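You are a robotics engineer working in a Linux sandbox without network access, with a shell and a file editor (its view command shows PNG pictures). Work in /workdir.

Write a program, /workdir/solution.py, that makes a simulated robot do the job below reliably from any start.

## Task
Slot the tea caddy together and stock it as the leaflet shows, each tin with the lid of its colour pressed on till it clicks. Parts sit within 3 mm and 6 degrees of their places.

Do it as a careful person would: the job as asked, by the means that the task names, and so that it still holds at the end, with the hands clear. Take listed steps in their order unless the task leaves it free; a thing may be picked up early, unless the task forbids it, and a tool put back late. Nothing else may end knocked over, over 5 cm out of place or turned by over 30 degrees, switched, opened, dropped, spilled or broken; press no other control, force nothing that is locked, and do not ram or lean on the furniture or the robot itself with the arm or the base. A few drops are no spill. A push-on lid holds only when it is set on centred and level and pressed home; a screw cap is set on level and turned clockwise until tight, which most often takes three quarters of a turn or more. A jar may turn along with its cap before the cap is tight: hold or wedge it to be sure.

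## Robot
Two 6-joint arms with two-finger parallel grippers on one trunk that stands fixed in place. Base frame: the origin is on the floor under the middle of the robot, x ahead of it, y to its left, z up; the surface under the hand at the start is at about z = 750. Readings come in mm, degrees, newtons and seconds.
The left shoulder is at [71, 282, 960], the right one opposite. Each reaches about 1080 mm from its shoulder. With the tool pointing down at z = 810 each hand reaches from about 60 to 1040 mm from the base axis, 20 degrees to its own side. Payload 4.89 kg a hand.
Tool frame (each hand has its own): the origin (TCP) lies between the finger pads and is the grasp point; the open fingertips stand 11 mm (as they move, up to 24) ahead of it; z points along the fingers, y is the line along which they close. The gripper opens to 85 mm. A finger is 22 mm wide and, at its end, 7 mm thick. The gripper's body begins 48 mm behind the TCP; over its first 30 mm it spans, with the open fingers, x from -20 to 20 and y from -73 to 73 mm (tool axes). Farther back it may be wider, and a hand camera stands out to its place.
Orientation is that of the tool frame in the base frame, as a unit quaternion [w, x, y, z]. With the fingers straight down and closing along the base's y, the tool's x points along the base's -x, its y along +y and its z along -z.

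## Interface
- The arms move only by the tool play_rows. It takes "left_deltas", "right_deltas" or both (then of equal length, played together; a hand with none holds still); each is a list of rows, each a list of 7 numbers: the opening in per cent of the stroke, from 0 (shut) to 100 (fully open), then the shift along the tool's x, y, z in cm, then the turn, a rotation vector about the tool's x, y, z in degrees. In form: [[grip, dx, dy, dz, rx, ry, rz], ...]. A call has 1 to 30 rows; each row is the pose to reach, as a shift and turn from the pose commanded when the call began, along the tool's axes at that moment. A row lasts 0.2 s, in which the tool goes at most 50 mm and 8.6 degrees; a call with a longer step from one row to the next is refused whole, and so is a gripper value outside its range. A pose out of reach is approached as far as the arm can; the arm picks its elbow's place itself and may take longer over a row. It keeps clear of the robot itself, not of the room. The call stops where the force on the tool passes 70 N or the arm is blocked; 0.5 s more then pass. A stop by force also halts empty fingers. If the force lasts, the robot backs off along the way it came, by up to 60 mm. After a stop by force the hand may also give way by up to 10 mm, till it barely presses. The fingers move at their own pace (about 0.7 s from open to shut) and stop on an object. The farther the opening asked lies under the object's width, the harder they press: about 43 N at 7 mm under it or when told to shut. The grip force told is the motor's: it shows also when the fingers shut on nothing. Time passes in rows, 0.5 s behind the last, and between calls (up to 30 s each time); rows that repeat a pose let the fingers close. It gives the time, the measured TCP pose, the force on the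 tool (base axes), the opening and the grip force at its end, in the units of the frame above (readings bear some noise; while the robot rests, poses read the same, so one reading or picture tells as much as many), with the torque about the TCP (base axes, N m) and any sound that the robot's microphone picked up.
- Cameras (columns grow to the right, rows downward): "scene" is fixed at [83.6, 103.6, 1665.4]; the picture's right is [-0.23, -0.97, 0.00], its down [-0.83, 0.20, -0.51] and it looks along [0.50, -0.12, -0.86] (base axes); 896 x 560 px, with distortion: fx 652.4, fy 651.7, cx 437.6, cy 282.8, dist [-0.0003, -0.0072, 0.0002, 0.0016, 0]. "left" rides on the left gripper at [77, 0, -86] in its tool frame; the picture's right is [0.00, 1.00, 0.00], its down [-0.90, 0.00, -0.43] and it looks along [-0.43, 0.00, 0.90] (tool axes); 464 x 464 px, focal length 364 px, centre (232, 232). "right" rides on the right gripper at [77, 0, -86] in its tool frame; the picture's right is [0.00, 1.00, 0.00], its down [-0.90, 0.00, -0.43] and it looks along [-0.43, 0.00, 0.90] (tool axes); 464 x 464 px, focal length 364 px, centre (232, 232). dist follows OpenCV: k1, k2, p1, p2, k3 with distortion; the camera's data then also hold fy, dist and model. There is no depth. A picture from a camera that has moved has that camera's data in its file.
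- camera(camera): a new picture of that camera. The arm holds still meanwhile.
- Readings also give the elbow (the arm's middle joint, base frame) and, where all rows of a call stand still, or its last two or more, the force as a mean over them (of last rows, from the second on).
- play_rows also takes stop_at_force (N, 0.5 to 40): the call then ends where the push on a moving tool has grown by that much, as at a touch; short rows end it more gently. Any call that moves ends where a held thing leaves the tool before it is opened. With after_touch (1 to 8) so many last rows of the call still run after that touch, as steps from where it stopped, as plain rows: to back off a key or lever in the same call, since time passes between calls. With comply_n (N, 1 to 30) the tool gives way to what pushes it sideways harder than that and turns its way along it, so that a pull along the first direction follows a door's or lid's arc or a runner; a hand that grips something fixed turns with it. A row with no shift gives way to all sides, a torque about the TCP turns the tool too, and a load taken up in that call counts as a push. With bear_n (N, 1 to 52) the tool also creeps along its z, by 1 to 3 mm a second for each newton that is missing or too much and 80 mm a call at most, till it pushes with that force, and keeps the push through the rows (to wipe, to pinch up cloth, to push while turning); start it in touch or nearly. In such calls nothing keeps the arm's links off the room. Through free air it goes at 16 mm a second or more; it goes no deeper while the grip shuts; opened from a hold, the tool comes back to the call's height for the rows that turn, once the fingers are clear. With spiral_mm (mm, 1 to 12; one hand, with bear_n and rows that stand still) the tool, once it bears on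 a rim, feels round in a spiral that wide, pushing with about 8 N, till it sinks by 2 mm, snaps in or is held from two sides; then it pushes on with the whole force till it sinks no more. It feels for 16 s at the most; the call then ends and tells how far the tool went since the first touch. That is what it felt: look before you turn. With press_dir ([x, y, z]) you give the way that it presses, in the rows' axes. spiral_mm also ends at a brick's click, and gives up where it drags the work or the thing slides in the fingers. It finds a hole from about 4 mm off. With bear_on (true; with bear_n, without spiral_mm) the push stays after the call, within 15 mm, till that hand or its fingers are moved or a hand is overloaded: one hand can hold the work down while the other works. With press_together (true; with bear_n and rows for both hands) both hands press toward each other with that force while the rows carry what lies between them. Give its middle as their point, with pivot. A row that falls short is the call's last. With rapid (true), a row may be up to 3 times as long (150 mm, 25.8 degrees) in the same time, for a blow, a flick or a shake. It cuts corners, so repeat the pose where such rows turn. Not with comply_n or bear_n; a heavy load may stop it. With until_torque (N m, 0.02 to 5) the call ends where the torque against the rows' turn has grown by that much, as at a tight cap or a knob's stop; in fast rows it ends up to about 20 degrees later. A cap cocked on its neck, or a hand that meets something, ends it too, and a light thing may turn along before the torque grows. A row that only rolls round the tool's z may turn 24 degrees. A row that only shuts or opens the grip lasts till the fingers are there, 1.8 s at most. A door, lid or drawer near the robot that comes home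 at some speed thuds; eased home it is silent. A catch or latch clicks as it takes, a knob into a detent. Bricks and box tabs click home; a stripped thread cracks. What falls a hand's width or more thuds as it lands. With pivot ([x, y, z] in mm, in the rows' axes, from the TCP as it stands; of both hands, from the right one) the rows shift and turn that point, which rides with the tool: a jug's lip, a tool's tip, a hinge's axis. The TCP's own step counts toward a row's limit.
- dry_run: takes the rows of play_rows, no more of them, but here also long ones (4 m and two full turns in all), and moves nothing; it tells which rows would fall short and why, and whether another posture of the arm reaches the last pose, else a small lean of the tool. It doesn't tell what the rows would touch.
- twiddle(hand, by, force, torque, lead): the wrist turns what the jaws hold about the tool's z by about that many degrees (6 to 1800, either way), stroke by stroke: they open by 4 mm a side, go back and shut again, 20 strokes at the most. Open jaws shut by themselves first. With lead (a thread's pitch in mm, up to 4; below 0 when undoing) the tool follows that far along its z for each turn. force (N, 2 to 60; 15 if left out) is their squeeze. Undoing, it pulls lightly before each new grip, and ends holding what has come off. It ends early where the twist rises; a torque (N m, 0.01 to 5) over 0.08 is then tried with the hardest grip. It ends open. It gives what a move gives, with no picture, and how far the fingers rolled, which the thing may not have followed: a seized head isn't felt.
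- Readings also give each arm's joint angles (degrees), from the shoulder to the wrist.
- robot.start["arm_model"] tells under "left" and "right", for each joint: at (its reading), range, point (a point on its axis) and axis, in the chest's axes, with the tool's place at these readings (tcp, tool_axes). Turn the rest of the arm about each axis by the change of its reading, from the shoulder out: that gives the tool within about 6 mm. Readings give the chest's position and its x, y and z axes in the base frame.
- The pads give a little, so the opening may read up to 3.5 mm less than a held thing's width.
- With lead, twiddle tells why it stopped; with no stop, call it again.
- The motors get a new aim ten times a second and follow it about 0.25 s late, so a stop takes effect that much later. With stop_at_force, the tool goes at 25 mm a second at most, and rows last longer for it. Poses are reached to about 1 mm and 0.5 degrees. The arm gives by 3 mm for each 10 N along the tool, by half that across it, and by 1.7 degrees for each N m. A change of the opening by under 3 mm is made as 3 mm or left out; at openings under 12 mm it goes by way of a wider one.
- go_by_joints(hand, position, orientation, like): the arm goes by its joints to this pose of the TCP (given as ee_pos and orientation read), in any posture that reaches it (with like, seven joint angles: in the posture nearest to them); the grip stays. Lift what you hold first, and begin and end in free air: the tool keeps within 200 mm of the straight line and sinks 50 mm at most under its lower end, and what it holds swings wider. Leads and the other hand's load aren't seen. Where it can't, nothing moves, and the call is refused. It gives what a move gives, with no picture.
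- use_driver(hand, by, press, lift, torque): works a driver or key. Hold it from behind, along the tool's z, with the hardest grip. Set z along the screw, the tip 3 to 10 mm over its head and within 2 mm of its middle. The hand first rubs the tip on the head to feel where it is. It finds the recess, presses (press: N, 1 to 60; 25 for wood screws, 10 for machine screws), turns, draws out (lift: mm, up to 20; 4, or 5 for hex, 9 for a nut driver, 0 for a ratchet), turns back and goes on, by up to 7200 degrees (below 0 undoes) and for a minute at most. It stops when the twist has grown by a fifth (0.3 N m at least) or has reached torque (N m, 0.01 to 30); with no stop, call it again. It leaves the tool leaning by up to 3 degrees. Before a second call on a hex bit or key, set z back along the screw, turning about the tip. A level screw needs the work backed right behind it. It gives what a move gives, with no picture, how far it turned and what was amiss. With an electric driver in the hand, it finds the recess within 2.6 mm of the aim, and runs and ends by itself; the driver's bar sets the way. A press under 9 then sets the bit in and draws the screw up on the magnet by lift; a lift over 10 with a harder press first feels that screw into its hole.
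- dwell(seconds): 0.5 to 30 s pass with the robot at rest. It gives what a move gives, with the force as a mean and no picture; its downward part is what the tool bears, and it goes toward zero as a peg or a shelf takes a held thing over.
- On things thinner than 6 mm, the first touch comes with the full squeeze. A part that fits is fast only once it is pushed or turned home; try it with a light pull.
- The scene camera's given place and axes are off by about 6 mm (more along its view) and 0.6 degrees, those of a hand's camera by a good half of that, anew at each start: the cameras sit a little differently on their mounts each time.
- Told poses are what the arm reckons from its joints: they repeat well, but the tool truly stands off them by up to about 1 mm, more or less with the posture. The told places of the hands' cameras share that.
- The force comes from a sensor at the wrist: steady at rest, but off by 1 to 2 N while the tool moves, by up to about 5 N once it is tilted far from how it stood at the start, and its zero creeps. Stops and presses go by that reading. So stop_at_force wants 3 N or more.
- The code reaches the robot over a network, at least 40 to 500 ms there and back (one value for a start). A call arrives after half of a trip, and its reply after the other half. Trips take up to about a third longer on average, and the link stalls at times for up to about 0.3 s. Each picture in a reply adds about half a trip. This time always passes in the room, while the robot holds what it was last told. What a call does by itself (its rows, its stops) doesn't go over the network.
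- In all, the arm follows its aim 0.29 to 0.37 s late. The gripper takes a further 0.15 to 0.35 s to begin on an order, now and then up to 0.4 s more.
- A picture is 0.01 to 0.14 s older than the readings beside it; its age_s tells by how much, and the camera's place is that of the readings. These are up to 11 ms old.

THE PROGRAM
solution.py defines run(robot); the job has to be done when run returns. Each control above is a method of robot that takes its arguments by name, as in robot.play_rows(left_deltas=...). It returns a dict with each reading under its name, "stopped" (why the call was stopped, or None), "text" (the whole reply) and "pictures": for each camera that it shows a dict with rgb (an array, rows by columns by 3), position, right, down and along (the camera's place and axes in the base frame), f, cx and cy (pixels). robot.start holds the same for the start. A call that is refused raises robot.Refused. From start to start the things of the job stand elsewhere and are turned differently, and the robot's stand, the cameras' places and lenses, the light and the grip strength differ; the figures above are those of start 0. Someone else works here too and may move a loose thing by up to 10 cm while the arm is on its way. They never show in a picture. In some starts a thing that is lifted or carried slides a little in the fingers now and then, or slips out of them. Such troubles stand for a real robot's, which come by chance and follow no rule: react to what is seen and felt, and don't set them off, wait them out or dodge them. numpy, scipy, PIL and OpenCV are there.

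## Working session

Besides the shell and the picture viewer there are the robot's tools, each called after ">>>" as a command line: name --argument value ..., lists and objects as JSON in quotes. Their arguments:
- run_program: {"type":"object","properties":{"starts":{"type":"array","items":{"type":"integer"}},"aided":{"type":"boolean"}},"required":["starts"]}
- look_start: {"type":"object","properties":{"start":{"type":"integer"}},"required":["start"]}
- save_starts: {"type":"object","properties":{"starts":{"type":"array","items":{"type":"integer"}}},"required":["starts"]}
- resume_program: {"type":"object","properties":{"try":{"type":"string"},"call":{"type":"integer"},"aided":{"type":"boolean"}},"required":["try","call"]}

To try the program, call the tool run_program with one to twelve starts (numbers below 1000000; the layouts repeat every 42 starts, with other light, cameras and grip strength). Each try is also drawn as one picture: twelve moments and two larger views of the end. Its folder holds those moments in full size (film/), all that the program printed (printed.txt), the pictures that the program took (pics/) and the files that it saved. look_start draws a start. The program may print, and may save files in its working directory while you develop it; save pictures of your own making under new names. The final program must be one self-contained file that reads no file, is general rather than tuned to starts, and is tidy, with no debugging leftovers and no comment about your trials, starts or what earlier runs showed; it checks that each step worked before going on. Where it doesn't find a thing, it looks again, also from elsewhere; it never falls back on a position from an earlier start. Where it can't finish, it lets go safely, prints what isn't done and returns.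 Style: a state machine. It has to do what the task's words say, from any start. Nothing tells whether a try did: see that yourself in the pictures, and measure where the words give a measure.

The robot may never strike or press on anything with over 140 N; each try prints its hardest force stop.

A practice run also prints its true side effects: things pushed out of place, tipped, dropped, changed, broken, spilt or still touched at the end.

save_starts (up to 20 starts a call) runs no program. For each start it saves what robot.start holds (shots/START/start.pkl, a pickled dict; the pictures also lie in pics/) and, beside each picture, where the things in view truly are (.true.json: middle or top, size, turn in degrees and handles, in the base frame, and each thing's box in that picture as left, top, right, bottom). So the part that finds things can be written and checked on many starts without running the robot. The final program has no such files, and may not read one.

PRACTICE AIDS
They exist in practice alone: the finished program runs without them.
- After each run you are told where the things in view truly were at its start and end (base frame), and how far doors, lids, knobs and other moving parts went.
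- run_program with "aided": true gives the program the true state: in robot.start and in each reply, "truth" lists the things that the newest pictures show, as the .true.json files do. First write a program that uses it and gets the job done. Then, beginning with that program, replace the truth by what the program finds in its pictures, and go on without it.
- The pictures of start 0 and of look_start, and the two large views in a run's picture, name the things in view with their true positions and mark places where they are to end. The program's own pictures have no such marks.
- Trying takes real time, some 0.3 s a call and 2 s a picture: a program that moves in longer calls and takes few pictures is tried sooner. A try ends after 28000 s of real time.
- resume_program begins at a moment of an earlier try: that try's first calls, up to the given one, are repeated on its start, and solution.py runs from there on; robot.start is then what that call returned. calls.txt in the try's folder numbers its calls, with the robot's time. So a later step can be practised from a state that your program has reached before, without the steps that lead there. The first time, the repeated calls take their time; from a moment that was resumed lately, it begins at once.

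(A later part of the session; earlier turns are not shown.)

```bash
cd /workdir; head -c 29000 src/z_job.py
```

```text
# ---------------------------------------------------------------- the job

# Where on the table the hand's camera looks, and along which line of sight: at first, and if something is still missing.
SURVEY = [(400, 70, (0.1, 0, -1)), (610, 80, (0.4, 0, -1)), (570, 300, (0.4, 0.1, -1)), (440, 260, (0, 0, -1)),
          (540, 430, (0.35, 0.45, -1)), (380, 500, (0, 0.7, -1)), (200, 400, (0, 0.1, -1)), (200, 400, (0.5, 0.2, -1))]
SECOND_SURVEY = [(100, 300, (0, 0, -1)), (200, 100, (0, 0, -1)), (360, 60, (0, 0.5, -1)), (520, 50, (0, 0.4, -1)),
                 (650, 50, (0.2, 0.3, -1)), (650, 200, (0.2, -0.4, -1)), (650, 380, (0.2, 0, -1)), (500, 200, (-0.3, 0, -1)),
                 (600, 540, (0.2, 0.2, -1)), (400, 420, (0, 0, -1)), (400, 560, (-0.2, 0.8, -1))]
WALL_NAMES = {SHORT_WALL: "short wall", LONG_WALL: "long wall", TALL_WALL: "tall wall"}
MOST_SETBACKS, MOST_TRIES = 25, 12
PLACE_TOLERANCE, TURN_TOLERANCE = 2.3, 4.5
SLOT_CONTRAST = 0.12


class Step:
    """One part of the leaflet: a thing and its place on the base; of a lid, also the tin that it closes."""

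    def __init__(self, thing, base, place, tin=None):
        self.thing, self.base, self.place, self.tin = thing, base, place, tin
        self.done = self.clicked = self.checked = False
        self.tries = self.presses = 0

    @property
    def goal(self):
        return self.base.T @ self.place

    @property
    def unpressed(self):
        return self.tin is not None and not self.clicked

    @property
    def aim(self):
        """Where the thing is brought: to its goal, but a loose lid to just where its tin stands."""
        return shifted(self.goal, (self.tin.T - self.goal)[:3, 3] * (1, 1, 0)) if self.unpressed else self.goal

    def error(self, T):
        """How far the middle of the thing at T is beside and above its goal, and by what angle it is turned."""
        shape, offset = self.thing.shape, inv(self.goal) @ T
        x, y, z = apply(offset, shape.solids[0].T[:3, 3]) - shape.solids[0].T[:3, 3]
        yaw = 0.0 if shape.solids[0].cylinder else wrap(heading(offset[:3, 0]), 180)
        return np.hypot(x, y), z, np.hypot(angle_between(offset[:3, 2], Z), yaw)

    def sits(self, T):
        beside, above, angle = self.error(T)
        return beside < PLACE_TOLERANCE and abs(above) < PLACE_TOLERANCE and angle < TURN_TOLERANCE

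    def wants_pressing(self):
        beside, above, angle = self.error(self.thing.T)
        proud = self.unpressed or above > PLACE_TOLERANCE or angle > TURN_TOLERANCE
        return self.thing.shape in (CLIP, LID) and self.presses < 3 and proud and beside < 3 and -3 < above < 9 and angle < 12


class Job:
    """The state machine: each state is a method that returns the next one."""

    def __init__(self, robot):
        self.cell = Cell(robot)
        self.arm = self.cell.left
        self.views, self.rounds, self.steps = [], [], []
        self.step = self.thing = self.plan = self.target = self.origin = None
        self.final, self.relocated, self.misses, self.setbacks, self.trouble = False, False, 0, 0, None

    def advance(self, state):
        try:
            return state()
        except (Trouble, self.cell.robot.Refused) as trouble:
            self.trouble = trouble
            self.setbacks += 8 if isinstance(trouble, Lost) else 1
            return self.recover if self.setbacks <= MOST_SETBACKS else self.finish

    # Getting to know the table

    def find_caddy(self):
        cell, arm = self.cell, self.cell.left
        below = arm.shoulder * (1, 0.4, 0) + (400, 0, TABLE_Z)
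        hint = locate_base(View(cell.robot.camera(camera="scene")["pictures"]["scene"]))
        places = ([] if hint is None else [hint[:3, 3]]) + [below + (0, y, 0) for y in (0, -200, 200, 400)]
        for place in places:
            views = [cell.look(arm, place, 480, toward=-Z)]
            base = locate_base(views[0])
            if base is None:
                continue
            views.append(cell.look(arm, apply(base, (-40, -20, 0)), 480, toward=-Z, unlike=views, spread=15))
            base, _ = refine(GROOVED_BASE, base, views, ON_TABLE, reaches=(6, 3, 2))
            table = locate_table(base, views)
            if table is not None:
                cell.base.T, cell.table.T, self.views = base, table, views
                cell.unexplored = [STOCK_AREA.moved(table), LEAFLET_AREA.moved(table)]
                return self.calibrate
        raise Trouble("the base is not to be seen")

    def calibrate(self):
        self.views += self.cell.calibrate(self.cell.left)
        self.rounds = [SURVEY, SECOND_SURVEY]
        return self.survey

    def survey(self):
        cell, table = self.cell, self.cell.table.T
        if not self.rounds:
            raise Trouble(self.trouble)
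        for u, v, toward in self.rounds.pop(0):
            try:
                self.views.append(cell.look(cell.left, apply(table, (u, v, 20)), 370, toward=table[:3, :3] @ toward))
            except NoWay:
                continue
        return self.find_stock if self.steps else self.map_fixtures

    def map_fixtures(self):
        cell, views = self.cell, self.views
        known = cell.base.solids
        table, _ = refine(TABLE, cell.table.T, views, (5, 5, 0.5, 0, 0, 1), known, (4, 2))
        found = []
        for shape, start, span in ((FULL_RACK, RACK_ON_TABLE, 60), (TRAY, TRAY_ON_TABLE, 40), (LEAFLET, LEAFLET_ON_TABLE, 70)):
            T, support = locate_fixture(shape, table @ start, views, known, span)
            if support < 0.3:
                self.trouble = "the rack, the tray or the leaflet is not to be seen"
                return self.survey
            known += shape.at(T)
            found.append(T)
        height = (found[0][2, 3] + cell.base.T[2, 3]) / 2
        for thing, T in zip((cell.table, cell.rack, cell.tray, cell.leaflet), [table] + found):
            thing.T = flat((*T[:2, 3], height), heading(T[:3, 0]))
        cell.parts = [Thing(WALL_NAMES[shape], shape, cell.rack.T @ rack_slot(i), "wood") for i, shape in enumerate(RACK_WALLS)]
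        cell.balance(cell.left, views)
        return self.list_steps

    def list_steps(self):
        cell = self.cell
        teas, sundries = read_leaflet(cell.leaflet.T, self.views, cell.hiders([cell.leaflet]))
        if teas is None or sundries is None:
            self.trouble = "the leaflet cannot be read"
            return self.survey
        walls = cell.parts[::-1]
        tins = [Thing(f"{colour} tin", TIN, colour=colour) for colour in teas]
        lids = [Thing(f"{colour} lid", LID, colour=colour) for colour in teas]
        pots = [Thing(f"{colour} pot", POT, colour=colour) for colour in sundries]
        clips = [Thing(f"{colour} name clip", CLIP, colour=colour) for colour in sundries]
        cell.parts += lids + tins + pots + clips

        def row(things, y, z, under=(None,) * 3):
            return [Step(thing, cell.base, flat((x, y, z)), tin) for thing, x, tin in zip(things, (-PITCH, 0, PITCH), under)]

        self.steps = ([Step(wall, cell.base, place) for wall, (_, place) in zip(walls, WALL_PLACES)]
                      + row(clips, -PITCH, WALL_TOP - CLIP_DEPTH) + row(tins, PITCH / 2, BASE_TOP)
                      + row(lids, PITCH / 2, BASE_TOP + LID_SEAT, tins) + row(pots, -PITCH / 2, BASE_TOP))
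        return self.find_stock

    def find_stock(self):
        """Looks in the views for all parts whose place is not known, and takes a closer look at doubtful ones."""
        cell = self.cell
        for thing in [part for part in cell.parts if part.T is None]:
            for looks in range(4):
                thing.T, merit = cell.find(thing, self.views)
                if merit > SURE or merit < 0.25 or looks == 3:
                    break
                self.views.append(cell.inspect(cell.left, thing, self.views[-1:]))
                thing.T = None
            if merit < (SURE if self.rounds else SEEN):
                thing.T = None
        if self.rounds and any(part.T is None for part in cell.parts):
            return self.survey
        cell.unexplored = []
        return self.next_step if cell.right.calibrated or self.step else self.calibrate_right

    def calibrate_right(self):
        """Calibrates the right hand while the base is still bare; where that fails, the left one works alone."""
        cell, arm = self.cell, self.cell.right
        for _ in range(2):
            try:
                cell.balance(arm, [cell.look(arm, apply(cell.tray.T, -50 * X), 370, without=cell.parts)])
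                cell.calibrate(arm)
                break
            except Trouble:
                cell.relocate(cell.left, cell.base)
        return self.next_step

    def lose(self, thing):
        """Starts a search for a part that is not where it was thought to be: round that place, then all over the table."""
        cell = self.cell
        self.trouble, self.setbacks = f"the {thing.name} is not to be found", self.setbacks + (1 if thing.T is not None else 8)
        self.views, self.rounds = [], [SURVEY, SECOND_SURVEY]
        if thing.T is not None:
            u, v, _ = apply(inv(cell.table.T), thing.middle)
            self.rounds.insert(0, [(u, v, (0, 0, -1)), (u - 40, v + 50, (0.4, -0.2, -1)), (u + 40, v - 50, (0.2, 0.4, -1))])
        thing.T, thing.strayed, cell.unexplored = None, True, [STOCK_AREA.moved(cell.table.T)]
        return self.survey if self.setbacks <= MOST_SETBACKS else self.finish

    def bear_out(self, thing):
        """Looks closely at a part, twice if need be, and notes its pose. Returns whether it is there."""
        cell, self.views = self.cell, []
        for _ in range(2):
            self.views.append(cell.inspect(cell.left, thing, self.views))
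            for carrier in (cell.base, cell.rack):
                if thing in cell.riders(carrier) and cell.has_moved(cell.left, carrier, self.views):
                    self.views = [cell.inspect(cell.left, thing)]
            T, merit = cell.fit(thing, self.views)
            if merit > CLEAR or merit < 0.25:
                break
        if merit > SEEN:
            thing.T, thing.seen = T, True
        return merit > SEEN

    # Carrying out a step

    def next_step(self):
        self.step = next((step for step in self.steps if not step.done), None)
        if self.step is None:
            return self.review
        if self.step.tries >= MOST_TRIES:
            return self.finish
        self.thing = self.step.thing
        return self.sight if self.thing.T is not None else self.lose(self.thing)

    def sight(self):
        """Makes sure of the thing and of its neighbours."""
        cell, thing, step = self.cell, self.thing, self.step
        if not self.bear_out(thing):
            return self.lose(thing)
        if thing is step.thing and not step.checked and (step.sits(thing.T) or step.wants_pressing()):
            self.final = True
            return self.check
        if thing.shape is CLIP:
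            self.orient_clip(thing)
        views, placed = self.views, [step.thing for step in self.steps if step.done]
        near = [part for part in cell.things([thing] + placed)
                if part in cell.parts and np.linalg.norm(part.middle - thing.middle) < 180]
        for part in cell.amiss(near, views):
            if not self.bear_out(part):
                return self.lose(part)
        self.views = views
        return self.choose

    def orient_clip(self, clip):
        """Makes the clip's pose tell which of its narrow faces is the open one."""
        cell = self.cell
        if not upright(clip.T) and clip.T[2, 2] > -0.8:
            self.views.append(cell.inspect(cell.left, clip, self.views))
            clip.T, _ = cell.fit(clip, self.views)
        mouth, bridge = (slot_contrast(clip.T, height, self.views, cell.hiders([clip])) for height in (0, CLIP_HEIGHT))
        if (SLOT_CONTRAST if bridge is None else bridge) > (SLOT_CONTRAST if mouth is None else mouth):
            clip.T = clip.T @ pose(CLIP_HEIGHT * Z, turn(X * 180))

    def choose(self):
        """Plans the next move: to the goal, else to a handier place, else clearing away a neighbour."""
        cell, thing, step = self.cell, self.thing, self.step
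        planner, wanted = Planner(cell, thing), thing is step.thing
        step.tries += 1
        self.plan = planner.plan(KINDS[thing.shape].grasps, [step.aim]) if wanted else None
        self.final = self.plan is not None
        self.plan = self.plan or planner.stopover(step.aim if wanted else None)
        if self.plan:
            self.arm, thing.T = self.plan.arm, thing.T @ self.plan.turn
            self.head_for(self.plan.target)
            return self.pick
        placed = [step.thing for step in self.steps if step.done]
        others = [part for part in cell.things([thing] + placed) if part in cell.parts]
        others.sort(key=lambda part: part.solids[0].distance(thing.middle))
        for count in range(1, 4):
            for chosen in itertools.combinations(others[:5], count):
                if Planner(cell, thing, chosen).stopover():
                    self.thing = next((other for other in chosen if Planner(cell, other).stopover()), chosen[0])
                    return self.sight
        raise Trouble(f"the {thing.name} cannot be got at")

    def head_for(self, target):
        self.target = inv(self.step.aim) @ target if self.final else target

    @property
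    def destination(self):
        return self.step.aim @ self.target if self.final else self.target

    def reach(self, goal, grip=None):
        try:
            self.cell.go(self.arm, goal, grip)
        except NoWay:
            self.arm.bar(goal)
            raise

    def pick(self):
        cell, arm, thing, grasp = self.cell, self.arm, self.thing, self.plan.grasp
        twist = flat((0, 0, 0), grasp.twist)
        self.reach(thing.T @ twist @ grasp.tool @ pose(-APPROACH * Z), self.plan.opening)
        view = arm.picture()
        T, merit = cell.fit_level(thing, thing.T, [view])
        if merit < SEEN or np.linalg.norm(apply(T, thing.shape.solids[0].T[:3, 3]) - thing.middle) > 5:
            raise Trouble(f"the {thing.name} is no longer where it was")
        thing.T, _ = cell.fit(thing, self.views + [view])
        if arm is cell.right:
            thing.T, _ = cell.fit_level(thing, thing.T, [view])
        tool = thing.T @ twist @ grasp.tool
        if arm.feel(tool @ pose(-50 * Z), tool, force=8, step=4.5) and apart(arm.tool, tool)[0] > 3.5:
            raise Trouble(f"a finger met something beside the {thing.name}")
        arm.set_grip(0)
        if not arm.holds(grasp.width):
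            arm.set_grip(min(max(self.plan.opening, arm.opening + RELEASE_PLAY), STROKE))
            raise Trouble(f"the fingers missed the {thing.name}")
        thing.T = thing.T @ twist
        thing.in_hand, thing.width, arm.load = inv(arm.aim) @ thing.T, grasp.width, thing
        self.origin, self.misses, self.relocated, self.step.checked = thing.T, 0, False, False
        arm.move(shifted(arm.aim, headroom(thing, thing.T) * Z), step=20)
        return self.carry

    def carry(self):
        """Brings the thing over its destination and looks at both from there."""
        cell, arm, thing, step = self.cell, self.arm, self.thing, self.step
        self.reach(shifted(self.destination, headroom(thing, self.destination) * Z) @ inv(thing.in_hand))
        view, before = arm.picture(), thing.in_hand
        in_hand = cell.fit_held(thing, view)
        thing.in_hand = before if in_hand is None else in_hand
        if self.final and not cell.follow(cell.base, [view]) and not self.relocated:
            self.relocated = True
            cell.relocate(arm, cell.base)
            return self.replan
        if self.final and step.unpressed:
            T, merit = cell.fit_level(step.tin, step.tin.T, [view])
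            if merit > SURE:
                step.tin.T = between(step.tin.T, T, 0.6)
        gap, angle = apart(before, thing.in_hand)
        return self.replan if gap > 5 or angle > 4 else self.insert

    def replan(self):
        """Checks that the destination can still be reached with the thing as it is held now."""
        arm, thing = self.arm, self.thing
        cost, target = Planner(self.cell, thing).place(arm, thing.in_hand, thing.width, [self.destination], arm.aim)
        if self.final and (cost == np.inf or self.misses > 2):
            return self.put_back
        if cost < np.inf:
            self.head_for(target)
        return self.carry

    def put_back(self):
        """Gives up the destination for now and chooses a place where the thing can be let go."""
        arm, thing = self.arm, self.thing
        planner = Planner(self.cell, thing)
        cost, target = planner.place(arm, thing.in_hand, thing.width, [self.origin], arm.aim)
        if cost == np.inf or apart(self.origin, self.destination)[0] < 1:
            places = [T for T in planner.resting_places() if apart(T, self.destination)[0] > 20]
            cost, target = planner.place(arm, thing.in_hand, thing.width, places or [self.origin], arm.aim)
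        self.final, self.target, self.misses = False, target if cost < np.inf else self.origin, 0
        return self.carry

    def insert(self):
        """Lowers the thing until it touches, works it in if it has caught on an edge, and pushes it home."""
        arm, thing, kind = self.arm, self.thing, KINDS[self.thing.shape]
        seat = self.destination @ inv(thing.in_hand)
        fitted = thing.shape in RACK_WALLS or self.final and kind.push > 0
        engaged = kind.engaged if self.final else 10.5 if fitted else 14
        arm.heard.clear()

        def caught():
            """Lowers on, slowly at the last. Returns whether the thing has stopped short of its seat."""
            if not (arm.aim[2, 3] > seat[2, 3] + 7 and arm.feel(lifted(arm.aim, seat[2, 3] + 6), force=7, step=4.5)):
                arm.feel(lifted(arm.aim, seat[2, 3] - 9), force=6, step=1.5)
            return arm.tool[2, 3] - seat[2, 3] > engaged and not arm.heard_click()

        if not (self.final and thing.shape is SHORT_WALL and self.tip_in()):
            arm.move(shifted(seat, (kind.entry + 25) * Z), step=20)
        for gropes in itertools.count():
            if not caught():
                break
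            if gropes == 2 * fitted:
                self.misses, self.relocated = self.misses + 1, False
                arm.move(lifted(arm.aim, max(seat[2, 3] + headroom(thing, self.destination), arm.aim[2, 3] + 20)), step=20)
                return self.carry if self.misses < 2 else self.put_back
            arm.grope(3.5)
        if self.final and kind.push:
            arm.feel(shifted(arm.aim, -(3 + 0.4 * kind.push) * Z), force=kind.push, step=1.5)
        return self.release

    def tip_in(self):
        """Sets one end of a wall into its groove and slides it up to the groove's end, so that the other end fits too."""
        arm, wall = self.arm, self.thing

        def by_end(end):
            return lambda along, up, angle: self.destination @ nudged(end, (along, 0, up, 0, angle, 0)) @ inv(end) @ inv(wall.in_hand)

        ways = [by_end(flat((0, 0, 0), yaw) @ pose(wall.shape.solids[0].half[0] * X)) for yaw in TWO_WAYS]
        tipped = max(ways, key=lambda way: arm.arm_clearance(way(0, 4, 3), self.cell.room())[0])
        arm.move(tipped(-2.5, 30, 3), step=20)
        if arm.feel(tipped(-2.5, 4.5, 3), force=8, step=3):
            return False
        arm.feel(tipped(1.3, 4.5, 3), force=8, step=1.5)
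        return not arm.feel(tipped(1.3, 4, 1.5), tipped(1.3, 3, 0), force=8, step=1.5)

    def release(self):
        arm, thing = self.arm, self.thing
        if self.final and self.step.tin is not None:
            self.step.clicked |= arm.heard_click()
        thing.T = shifted(self.destination, ((arm.tool @ thing.in_hand) - self.destination)[:3, 3] * (1, 1, 0))
        thing.in_hand, thing.seen, arm.load = None, False, None
        arm.set_grip(jaws(thing.width, RELEASE_PLAY))
        arm.move(shifted(arm.aim, headroom(thing, thing.T) * Z), step=20)
        return self.check

    def check(self):
        """Looks at what has been set down; a step is done only when its part is seen to sit in its place."""
        cell, thing, step = self.cell, self.thing, self.step
        if not self.final:
            return self.next_step if thing is step.thing or self.bear_out(thing) else self.lose(thing)
        views, step.checked = [], True
        for _ in range(2):
            views.append(cell.inspect(self.arm, thing, views))
            if cell.has_moved(self.arm, cell.base, views):
                views = [cell.inspect(self.arm, thing)]
            T, merit = self.measure(step, views)
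            if merit > SURE and step.sits(T):
                break
        if merit < SEEN:
            return self.lose(thing)
        thing.T, thing.seen = step.goal if thing.shape in RACK_WALLS and step.sits(T) else T, True
        if step.clicked:
            step.tin.T = shifted(step.tin.T, (T - step.tin.T)[:3, 3] * (1, 1, 0))
        if step.wants_pressing():
            return self.press
        step.done = step.sits(T) and not step.unpressed
        if step.done:
            cell.left.barred, cell.right.barred = [], []
        else:
            self.trouble = f"the {thing.name} does not sit in its place"
        return self.next_step

    def measure(self, step, views):
        """The pose of a part in the caddy and its merit: right down in its seat, unless another pose fits clearly better."""
        home = self.cell.fit_level(step.thing, step.aim, views, KINDS[step.thing.shape].play)
        free = self.cell.fit(step.thing, views)
        return free if free[1] > home[1] + 0.1 else home

    def press(self):
        """Presses a part home with the shut fingertips."""
        cell, arm, thing, step = self.cell, self.arm, self.thing, self.step
        step.presses += 1
        planner, top = Planner(cell, thing), 2 * thing.shape.solids[0].half[2]
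        level = pose(thing.T[:3, 3], step.goal[:3, :3])
        for grasp in from_above(0, (top,), LEANS):
            cost, T = planner.place(arm, inv(grasp.tool), 0, [level], arm.aim)
            if cost < np.inf:
                tool = T @ grasp.tool
                self.reach(shifted(tool, 40 * Z), 0)
                arm.heard.clear()
                arm.move(shifted(tool, 10 * Z), step=20)
                arm.feel(shifted(tool, -25 * Z), force=30 + 3 * step.presses, step=1.5)
                step.clicked |= step.tin is not None and arm.heard_click()
                arm.move(shifted(tool, 50 * Z), step=20)
                break
        return self.check

    # Setbacks and the end

    def recover(self):
        """After a setback: sees what the hand still holds, backs off, and takes the step up again."""
        cell, arm, thing = self.cell, self.arm, self.arm.load
        arm.play([arm.aim] * 3)
        if thing is not None and arm.opening > 2:
            thing.width = arm.opening
            arm.feel(shifted(arm.aim, max(TABLE_Z + 110 - (arm.aim @ thing.in_hand)[2, 3], 5) * Z), force=25, step=4.5)
            self.misses += 1
            return self.replan if self.misses < 3 else self.put_back
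        if thing is not None:
            thing.T, thing.in_hand, thing.seen, arm.load = arm.tool @ thing.in_hand, None, False, None
        if arm.aim[2, 3] < TABLE_Z + 140:
            arm.feel(arm.aim @ pose(-50 * Z), force=25, step=4.5)
        if thing is None:
            return self.next_step if self.steps else self.find_caddy
        below = [T for T in (self.destination, self.origin) if np.linalg.norm((T - thing.T)[:2, 3]) < 15]
        if not below:
            return self.lose(thing)
        thing.T = below[0]
        return self.sight

    def review(self):
        """Looks the stocked caddy over once more; a part that seems amiss is checked again."""
        cell, views = self.cell, []
        for x, y, toward in ((0, -45, (0, 0.45, -1)), (0, 20, (0.2, 0, -1))):
            views.append(cell.look(cell.left, apply(cell.base.T, (x, y, 70)), 270, toward=cell.base.T[:3, :3] @ toward,
                                   without=cell.parts))
        if cell.has_moved(cell.left, cell.base, views):
            raise Trouble("the base has been moved")
        for step in self.steps:
            if step.thing.shape in (CLIP, LID, POT) and step.tries < MOST_TRIES:
                T, merit = self.measure(step, views)
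                if merit < SEEN or not step.sits(T):
                    step.done, step.tries = False, step.tries + 4
                    self.step, self.thing, self.arm, self.final = step, step.thing, cell.left, True
                    return self.check
        return self.finish

    def finish(self):
        """Lets go of what is still held, takes the hands clear and says what is not done."""
        cell = self.cell
        for arm in cell.arms:
            try:
                if arm.load is not None:
                    arm.load.T, arm.load.in_hand, arm.load = None, None, None
                    arm.feel(lifted(arm.aim, TABLE_Z), force=6, step=4.5)
                    arm.set_grip(arm.opening + 2 * JAW_PLAY)
                    arm.move(shifted(arm.aim, 120 * Z), step=20)
                if cell.table.T is not None and not arm.parked:
                    cell.park(arm)
            except (Trouble, cell.robot.Refused) as trouble:
                print(f"The {arm.hand} hand could not be taken clear: {trouble}.")
        undone = [step.thing.name for step in self.steps if not step.done]
        if undone or not self.steps:
            print(f"Not done: {', '.join(undone) or 'the whole job'} ({self.trouble}).")
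        else:
            print("The caddy is put together and stocked.")


def run(robot):
    job = Job(robot)
    state = job.find_caddy
    while state:
        state = job.advance(state)
```

```bash
cd /workdir; tail -c +29001 src/z_job.py; cat dev/hook.py dev/L.py build.sh
```

```text
# ======== development only
import pickle, time, traceback, os, io
SHAPES = {k: v for k, v in globals().items() if isinstance(v, Shape)}
CLASSES = {c.__name__: c for c in (Job, Step, Cell, Thing, Arm, View, Solid, Grasp, Plan, Trouble, NoWay)}
View.__getstate__ = lambda self: {k: v for k, v in self.__dict__.items() if k != 'clear'}
class Saver(pickle.Pickler):
    def persistent_id(self, o):
        if isinstance(o, Shape): return next(k for k, v in SHAPES.items() if v is o)
        if isinstance(o, type) and CLASSES.get(o.__name__) is o: return o.__name__
        if o is ROBOT: return 'robot'
class Loader(pickle.Unpickler):
    def persistent_load(self, k): return ROBOT if k == 'robot' else SHAPES.get(k) or CLASSES[k]
LOG = []
def log(*a): LOG.append(' '.join(str(x) for x in a))
def r1(v): return np.round(np.asarray(v, float), 1).tolist()
class Counter:
    def __init__(self, robot): self.robot, self.start, self.Refused, self.n, self.pics = robot, robot.start, robot.Refused, 0, 0
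    def __getattr__(self, name):
        def call(**kw):
            self.n += 1; self.pics += name == 'camera'
            r = getattr(self.robot, name)(**kw)
            if r.get('stopped') and "row's line" not in r['stopped'] or 'spiral_mm' in kw: log('   STOP', self.n, r['stopped'], [l[:150] for l in r['text'].split('\n') if 'spiral' in l or 'felt' in l])
            if name != 'camera': open('trace.txt', 'a').write(f"#{self.n} {name} {[(k, v) for k, v in kw.items() if 'deltas' not in k]}\n" + '\n'.join(l for l in r.get('text', '').split('\n') if not re.match(r'(left|right)_(joint|elbow|orient|moment)|chest', l)) + '\n')
            for h in re.findall(r"heard: (.*)", r.get('text', '')): log('   heard', self.n, h)
            return r
        return call
def spy(cls, name, show):
    f = getattr(cls, name)
    def g(*a, **k):
        pre = show(*a, **k); r = f(*a, **k); m = pre(r)
        if m: log('  ', name, *m)
        return r
    setattr(cls, name, g)
def _fit(c, t, vs):
    return lambda r: (t.name, len(vs), round(r[1], 2), r1(apart(r[0], t.T)))
spy(Cell, 'fit_level', lambda c, t, T, vs, play=None: lambda r: (len(vs), round(r[1], 2), r1(apart(r[0], T))))
spy(Cell, 'balance', lambda c, a, vs: lambda r: (a.hand, round(a.grey, 3)))
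def _follow(c, t, vs):
    T = t.T
    return lambda r: (not r or apart(T, t.T)[0] > .8) and (t.name, r, r1(apart(T, t.T)))
def _held(c, t, v):
    def f(r):
        if r is None: return ('NONE',)
        p = pose(12 * Z); D = inv(p) @ r @ inv(t.in_hand) @ p
        return r1([D[0, 3], D[2, 3], turn_of(D)[1]]),
    return f
spy(Cell, 'fit', _fit); spy(Cell, 'follow', _follow); spy(Cell, 'fit_held', _held)
spy(Cell, 'find', lambda c, t, vs: lambda r: (t.name, len(vs), round(r[1], 2), r[0] is not None and (r1(apply(inv(c.table.T), r[0][:3, 3])), round(angle_between(r[0][:3, 2], Z)))))
spy(Cell, 'amiss', lambda c, ps, vs: lambda r: [p.name for p in r])
spy(Cell, 'relocate', lambda c, a, t: (lambda T: lambda r: (t.name, r1(apart(T, t.T))))(t.T))
spy(Cell, 'calibrate', lambda c, a: lambda r: (a.hand, r1(a.mount), r1(a.shift)))
spy(Arm, 'feel', lambda a, *g, force, step: lambda r: (r or force > 8) and (force, r, r1(a.tool[2, 3] - (JOB.destination @ inv(a.load.in_hand) if a.load else g[-1])[2, 3]), r1(a.force)))
_sc = slot_contrast
def slot_contrast(*a):
    r = _sc(*a); log('   slot', a[1], r and round(r, 3)); return r
RESUME = None
STOP_AT = None
SAVE_AT = ('sight', 'choose', 'carry', 'check', 'recover', 'find_stock', 'review', 'finish')
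def run(robot):
    global ROBOT, JOB
    ROBOT = Counter(robot); odd = []
    if RESUME:
        job, name, ROBOT.n = Loader(open(RESUME, 'rb')).load(); state = getattr(job, name)
    else:
        job = Job(ROBOT); state = job.find_caddy
    JOB = job
    try:
        while state:
            name = state.__name__
            job.cell.readings.pop('pictures', None)
            if name in SAVE_AT or name == STOP_AT:
                if not isinstance(job.trouble, (str, type(None))): job.trouble = str(job.trouble)
                Saver(open(f'state_{ROBOT.n:03d}_{name}.pkl', 'wb')).dump((job, name, ROBOT.n))
            if name == STOP_AT: break
            if name in ('sight', 'survey', 'recover', 'press', 'replan', 'put_back', 'review', 'finish', 'find_caddy'):
                log(name, job.thing and job.thing.name, f'call {ROBOT.n} pic {ROBOT.pics} t {job.cell.readings["clock"]:.0f}', job.trouble if name in ('recover', 'survey') else '')
                if name not in ('sight', 'review', 'finish') and ROBOT.n > 16: odd.append(f'{name}@{ROBOT.n}')
            state = job.advance(state)
            if name == 'choose' and job.plan: log('   plan', job.plan.arm.hand, 'final' if job.final else 'STOPOVER', round(job.plan.cost, 1), 'lean', round(angle_between((job.thing.T @ job.plan.grasp.tool)[:3, 2], -Z)), 'open', job.plan.opening)
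            if name == 'check' and job.final and job.thing.T is not None: log('   error', r1(job.step.error(job.thing.T)), job.step.done)
            open('log.txt', 'w').write('\n'.join(LOG) + '\n')
    except Exception:
        print(traceback.format_exc()[-900:])
    print(ROBOT.n, 'calls', *odd[:14])
import glob,pickle,json,sys,types,time
src=''.join(open(f).read() for f in sorted(glob.glob('/workdir/src/[a-z]_*.py')))
open('/tmp/allsrc.py','w').write(src)
exec(compile(src,'/tmp/allsrc.py','exec'))
from grid import grid
from PIL import Image
np.set_printoptions(suppress=True,precision=2,linewidth=170)
U=np.array([.7071,-.7071,0]);V=np.array([.7071,.7071,0])
def rundir(n): return glob.glob(f'/workdir/runs/{int(n):03d}_*')[0]
def fake(hand='left'): return types.SimpleNamespace(mount=np.zeros(6),calibrated=False,tool=None,opening=85,hand=hand,load=None)
def gam(im,g=.65): return (255*(im/255.)**g).astype(np.uint8)
def overlay(view,items,zoom=1,size=None,centre=None,hiders=(),col=(0,255,255)):
    im=cv2.resize(gam(view.rgb),None,fx=zoom,fy=zoom,interpolation=cv2.INTER_CUBIC)
    for shape,T in items:
        p,w=shape.edges(T,view,hiders)
        for u in view.project(apply(T,p)):
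            x,y=((u+.5)*zoom-.5).round().astype(int)
            im[max(y,0):y+1+(zoom>1.9),max(x,0):x+1+(zoom>1.9)]=col
    if size:
        c=(view.project(items[0][1][:3,3] if centre is None else centre)*zoom).astype(int)
        im=cv2.getRectSubPix(im,(size,size),(float(c[0]),float(c[1])))
    return im
def ruled(view,o,ex,ey,w,h,s,step=5):
    a,b=np.meshgrid((np.arange(w)-w/2)*s,(np.arange(h)-h/2)*s)
    uv=view.project(np.asarray(o,float)+a[...,None]*ex+b[...,None]*ey).astype(np.float32)
    im=gam(cv2.remap(view.rgb,uv,None,cv2.INTER_CUBIC))
    for k in range(-600,601,step):
        x=int(round(w/2+k/s));y=int(round(h/2+k/s))
        cv2.line(im,(x,h-8),(x,h),(255,255,0),1);cv2.putText(im,str(k),(x-8,h-12),0,.3,(255,255,0))
        cv2.line(im,(0,y),(8,y),(255,255,0),1);cv2.putText(im,str(k),(10,y+3),0,.3,(255,255,0))
        for j in range(-600,601,step): cv2.circle(im,(x,int(round(h/2+j/s))),0,(0,255,255),1)
    return im
def shot(s):
    d=pickle.load(open(f'/workdir/shots/{s}/start.pkl','rb'))
    t=json.load(open(f'/workdir/shots/{s}/pics/000_scene.true.json'))['things']
    vs={'scene':View(d['pictures']['scene'])}
    for h in HANDS:
        a=fake(h);w,x,y,z=d[h+'_orientation'];a.tool=pose(d[h+'_ee_pos'],Rotation.from_quat([x,y,z,w]).as_matrix());vs[h]=View(d['pictures'][h],a)
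    return d,t,vs
class Mock:
    Refused=RuntimeError
    def __init__(self,s):
        self.start=pickle.load(open(f'/workdir/shots/{s}/start.pkl','rb'));self.r={k:v for k,v in self.start.items() if k!='pictures'};self.calls=0
        self.T={h:pose(self.r[h+'_ee_pos'],Rotation.from_quat(np.roll(self.r[h+'_orientation'],-1)).as_matrix()) for h in HANDS}
    def play_rows(self,left_deltas=None,right_deltas=None,**o):
        h='left' if left_deltas else 'right';rows=left_deltas or right_deltas;r=np.array(rows[-1]);self.calls+=1
        self.T[h]=nudged(self.T[h],np.r_[r[1:4]*10,r[4:]]);self.r['clock']+=.2*len(rows)+.8
        self.r[h+'_ee_pos']=self.T[h][:3,3];self.r[h+'_orientation']=np.roll(Rotation.from_matrix(self.T[h][:3,:3]).as_quat(),1);self.r[h+'_opening']=r[0]*.85
        return dict(self.r,stopped=None,text='')
    def camera(self,camera):
        p=dict(self.start['pictures'][camera])
        if camera!='scene':
            C=self.T[camera]@CAMERA_MOUNT;p.update(position=C[:3,3],right=C[:3,0],down=C[:3,1],along=C[:3,2])
        return dict(pictures={camera:p})
def load(run,s):
    d=pickle.load(open(f'/workdir/runs/{int(run):03d}_start{s}/log.pkl','rb'));a=fake();a.mount=d['mount'];a.calibrated=True;vs=[]
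    for rgb,told,focal,centre,op in d['views']:
        a.opening=op;v=View(dict(rgb=rgb,position=told[:3,3],right=told[:3,0],down=told[:3,1],along=told[:3,2],f=focal[0],cx=centre[0]+.5,cy=centre[1]+.5),a);vs.append(v)
    d['truth']=json.load(open(f'/workdir/shots/{s%42}/pics/000_scene.true.json'))['things']
    return d,a,vs
def state(run,s,name):
    import io
    f=name if '/' in name else glob.glob(f'/workdir/runs/{int(run):03d}_start{s}/state_{name}*')[0]
    SH={k:v for k,v in globals().items() if isinstance(v,Shape)}
    class Ld(pickle.Unpickler):
        def persistent_load(self,k): return None if k=='robot' else SH.get(k) or globals()[k]
    j=Ld(open(f,'rb')).load()[0]
    for p in j.cell.parts: p.__dict__.setdefault('strayed',False);p.__dict__.setdefault('seen',True)
    for a in j.cell.arms: a.__dict__.setdefault('barred',[]);a.__dict__.setdefault('grey',None)
    for v in j.views: v.__dict__.setdefault('held',[])
    return j
def pic(run,s,n,cell):
    f=sorted(glob.glob(f'/workdir/runs/{int(run):03d}_start{s}/pics/*.png'));f=[x for x in f if not x.split('/')[-1].startswith('000')][n]
    j=json.load(open(f[:-4]+'.json'));j['rgb']=np.array(Image.open(f));a=cell.left if 'left' in f else cell.right
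    j['position']=np.array(j['position'])+a.shift
    return View(j,a)
def picn(run,s,n,cell):
    f=glob.glob(f'/workdir/runs/{int(run):03d}_start{s}/pics/{n:03d}_*.png')[0]
    j=json.load(open(f[:-4]+'.json'));j['rgb']=np.array(Image.open(f));a=cell.left if 'left' in f else cell.right
    j['position']=np.array(j['position'])+a.shift
    return View(j,a)
def calls(run,s,lo=0,hi=9999):
    return [(int(x.split('/')[-1][:3]),x.split('/')[-1][4]) for x in sorted(glob.glob(f'/workdir/runs/{int(run):03d}_start{s}/pics/*.png')) if lo<=int(x.split('/')[-1][:3])<=hi]
def sheet(ims,cols=3,f='/workdir/dev/o.png'):
    ims=list(ims)
    while len(ims)%cols: ims.append(ims[0]*0)
    Image.fromarray(np.vstack([np.hstack(ims[i:i+cols]) for i in range(0,len(ims),cols)])).save(f)
def snaps(view,shape,T,hid,zoom=3,size=700,centre=None,reach=2.5):
    im=cv2.resize(gam(view.rgb),None,fx=zoom,fy=zoom,interpolation=cv2.INTER_CUBIC)
    p,w=shape.edges(T,view,hid);uv,n=project_edges(view,T,p,w);o,wt=view.snap(uv,n,reach)
    for u,k,d,q in zip(uv,n,o,wt):
        a=tuple(((u+.5)*zoom-.5).round().astype(int));b=tuple(((u+k*d+.5)*zoom-.5).round().astype(int))
        col=(255,0,255) if q<=.15 else (0,255,0) if abs(d)<.9 else (255,0,0)
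        cv2.line(im,a,b,col,1);cv2.circle(im,a,1,col,-1)
    c=view.project(T[:3,3] if centre is None else centre)*zoom
    return cv2.getRectSubPix(im,(size,size),(float(c[0]),float(c[1])))
#!/bin/sh
# usage: build.sh [hookfile]
cd /workdir; cat src/[a-z]_*.py $1 > solution.py; python -m py_compile solution.py && rm -rf __pycache__
```

```bash
cd /workdir; cat dev/t44.py; ls runs | tail -12; nproc; cd dev; python t44.py
```

```text
from L import *
j=state(20,20,'335_find');c=j.cell
P=np.array([817,365,790.])
ims=[]
T,m=c.find(c.parts[11],j.views);print(c.parts[11].name,m,T, c.base.T[:3,3], apply(inv(c.tray.T),P), apply(inv(c.table.T),P))
for v in j.views[:6]: ims.append(overlay(v,[(TIN,T)],2,330,P))
j=state(20,9,'549_find');c=j.cell
P=np.array([696,-22,781.])
for v in nearest_views(j.views,P,3): ims.append(overlay(v,[(TRAY,c.tray.T)],2,330,P))
sheet(ims,3)
camera() reply has only pictures (no readings). ee_pos readings have a constant per-start offset (~1.3mm left) vs told camera -> work in the camera-told frame (tool = told @ inv(MOUNT)).
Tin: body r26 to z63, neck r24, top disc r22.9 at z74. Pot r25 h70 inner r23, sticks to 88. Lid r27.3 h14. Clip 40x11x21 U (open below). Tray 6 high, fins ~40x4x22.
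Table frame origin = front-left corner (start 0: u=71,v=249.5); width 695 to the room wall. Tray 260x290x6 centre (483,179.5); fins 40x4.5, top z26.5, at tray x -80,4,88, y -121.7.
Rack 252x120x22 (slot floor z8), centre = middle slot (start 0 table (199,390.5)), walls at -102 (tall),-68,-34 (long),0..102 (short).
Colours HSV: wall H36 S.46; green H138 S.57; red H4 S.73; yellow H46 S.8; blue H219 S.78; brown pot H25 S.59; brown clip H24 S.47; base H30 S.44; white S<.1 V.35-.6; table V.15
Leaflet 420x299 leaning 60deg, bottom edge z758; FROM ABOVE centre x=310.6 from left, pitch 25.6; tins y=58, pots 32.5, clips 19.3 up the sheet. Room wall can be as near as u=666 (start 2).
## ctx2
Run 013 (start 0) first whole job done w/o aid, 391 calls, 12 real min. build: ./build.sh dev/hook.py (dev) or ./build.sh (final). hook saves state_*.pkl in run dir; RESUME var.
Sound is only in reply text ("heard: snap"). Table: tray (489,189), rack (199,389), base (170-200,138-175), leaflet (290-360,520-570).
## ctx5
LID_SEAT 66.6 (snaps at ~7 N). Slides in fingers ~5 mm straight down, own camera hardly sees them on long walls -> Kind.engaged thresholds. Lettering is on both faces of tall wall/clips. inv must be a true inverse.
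018_start7
019_start1
019_start19
019_start22
019_start26
019_start5
020_start1
020_start13
020_start15
020_start20
020_start29
020_start9
2
red tin 0.3579136690647482 [[  0.99   0.     0.16 809.4 ]
 [  0.     1.    -0.02 365.77]
 [ -0.16   0.02   0.99 751.96]
 [  0.     0.     0.     1.  ]] [346.35 358.6  748.7 ] [156.36 -25.4   41.48] [645.57 163.52  41.48]
```

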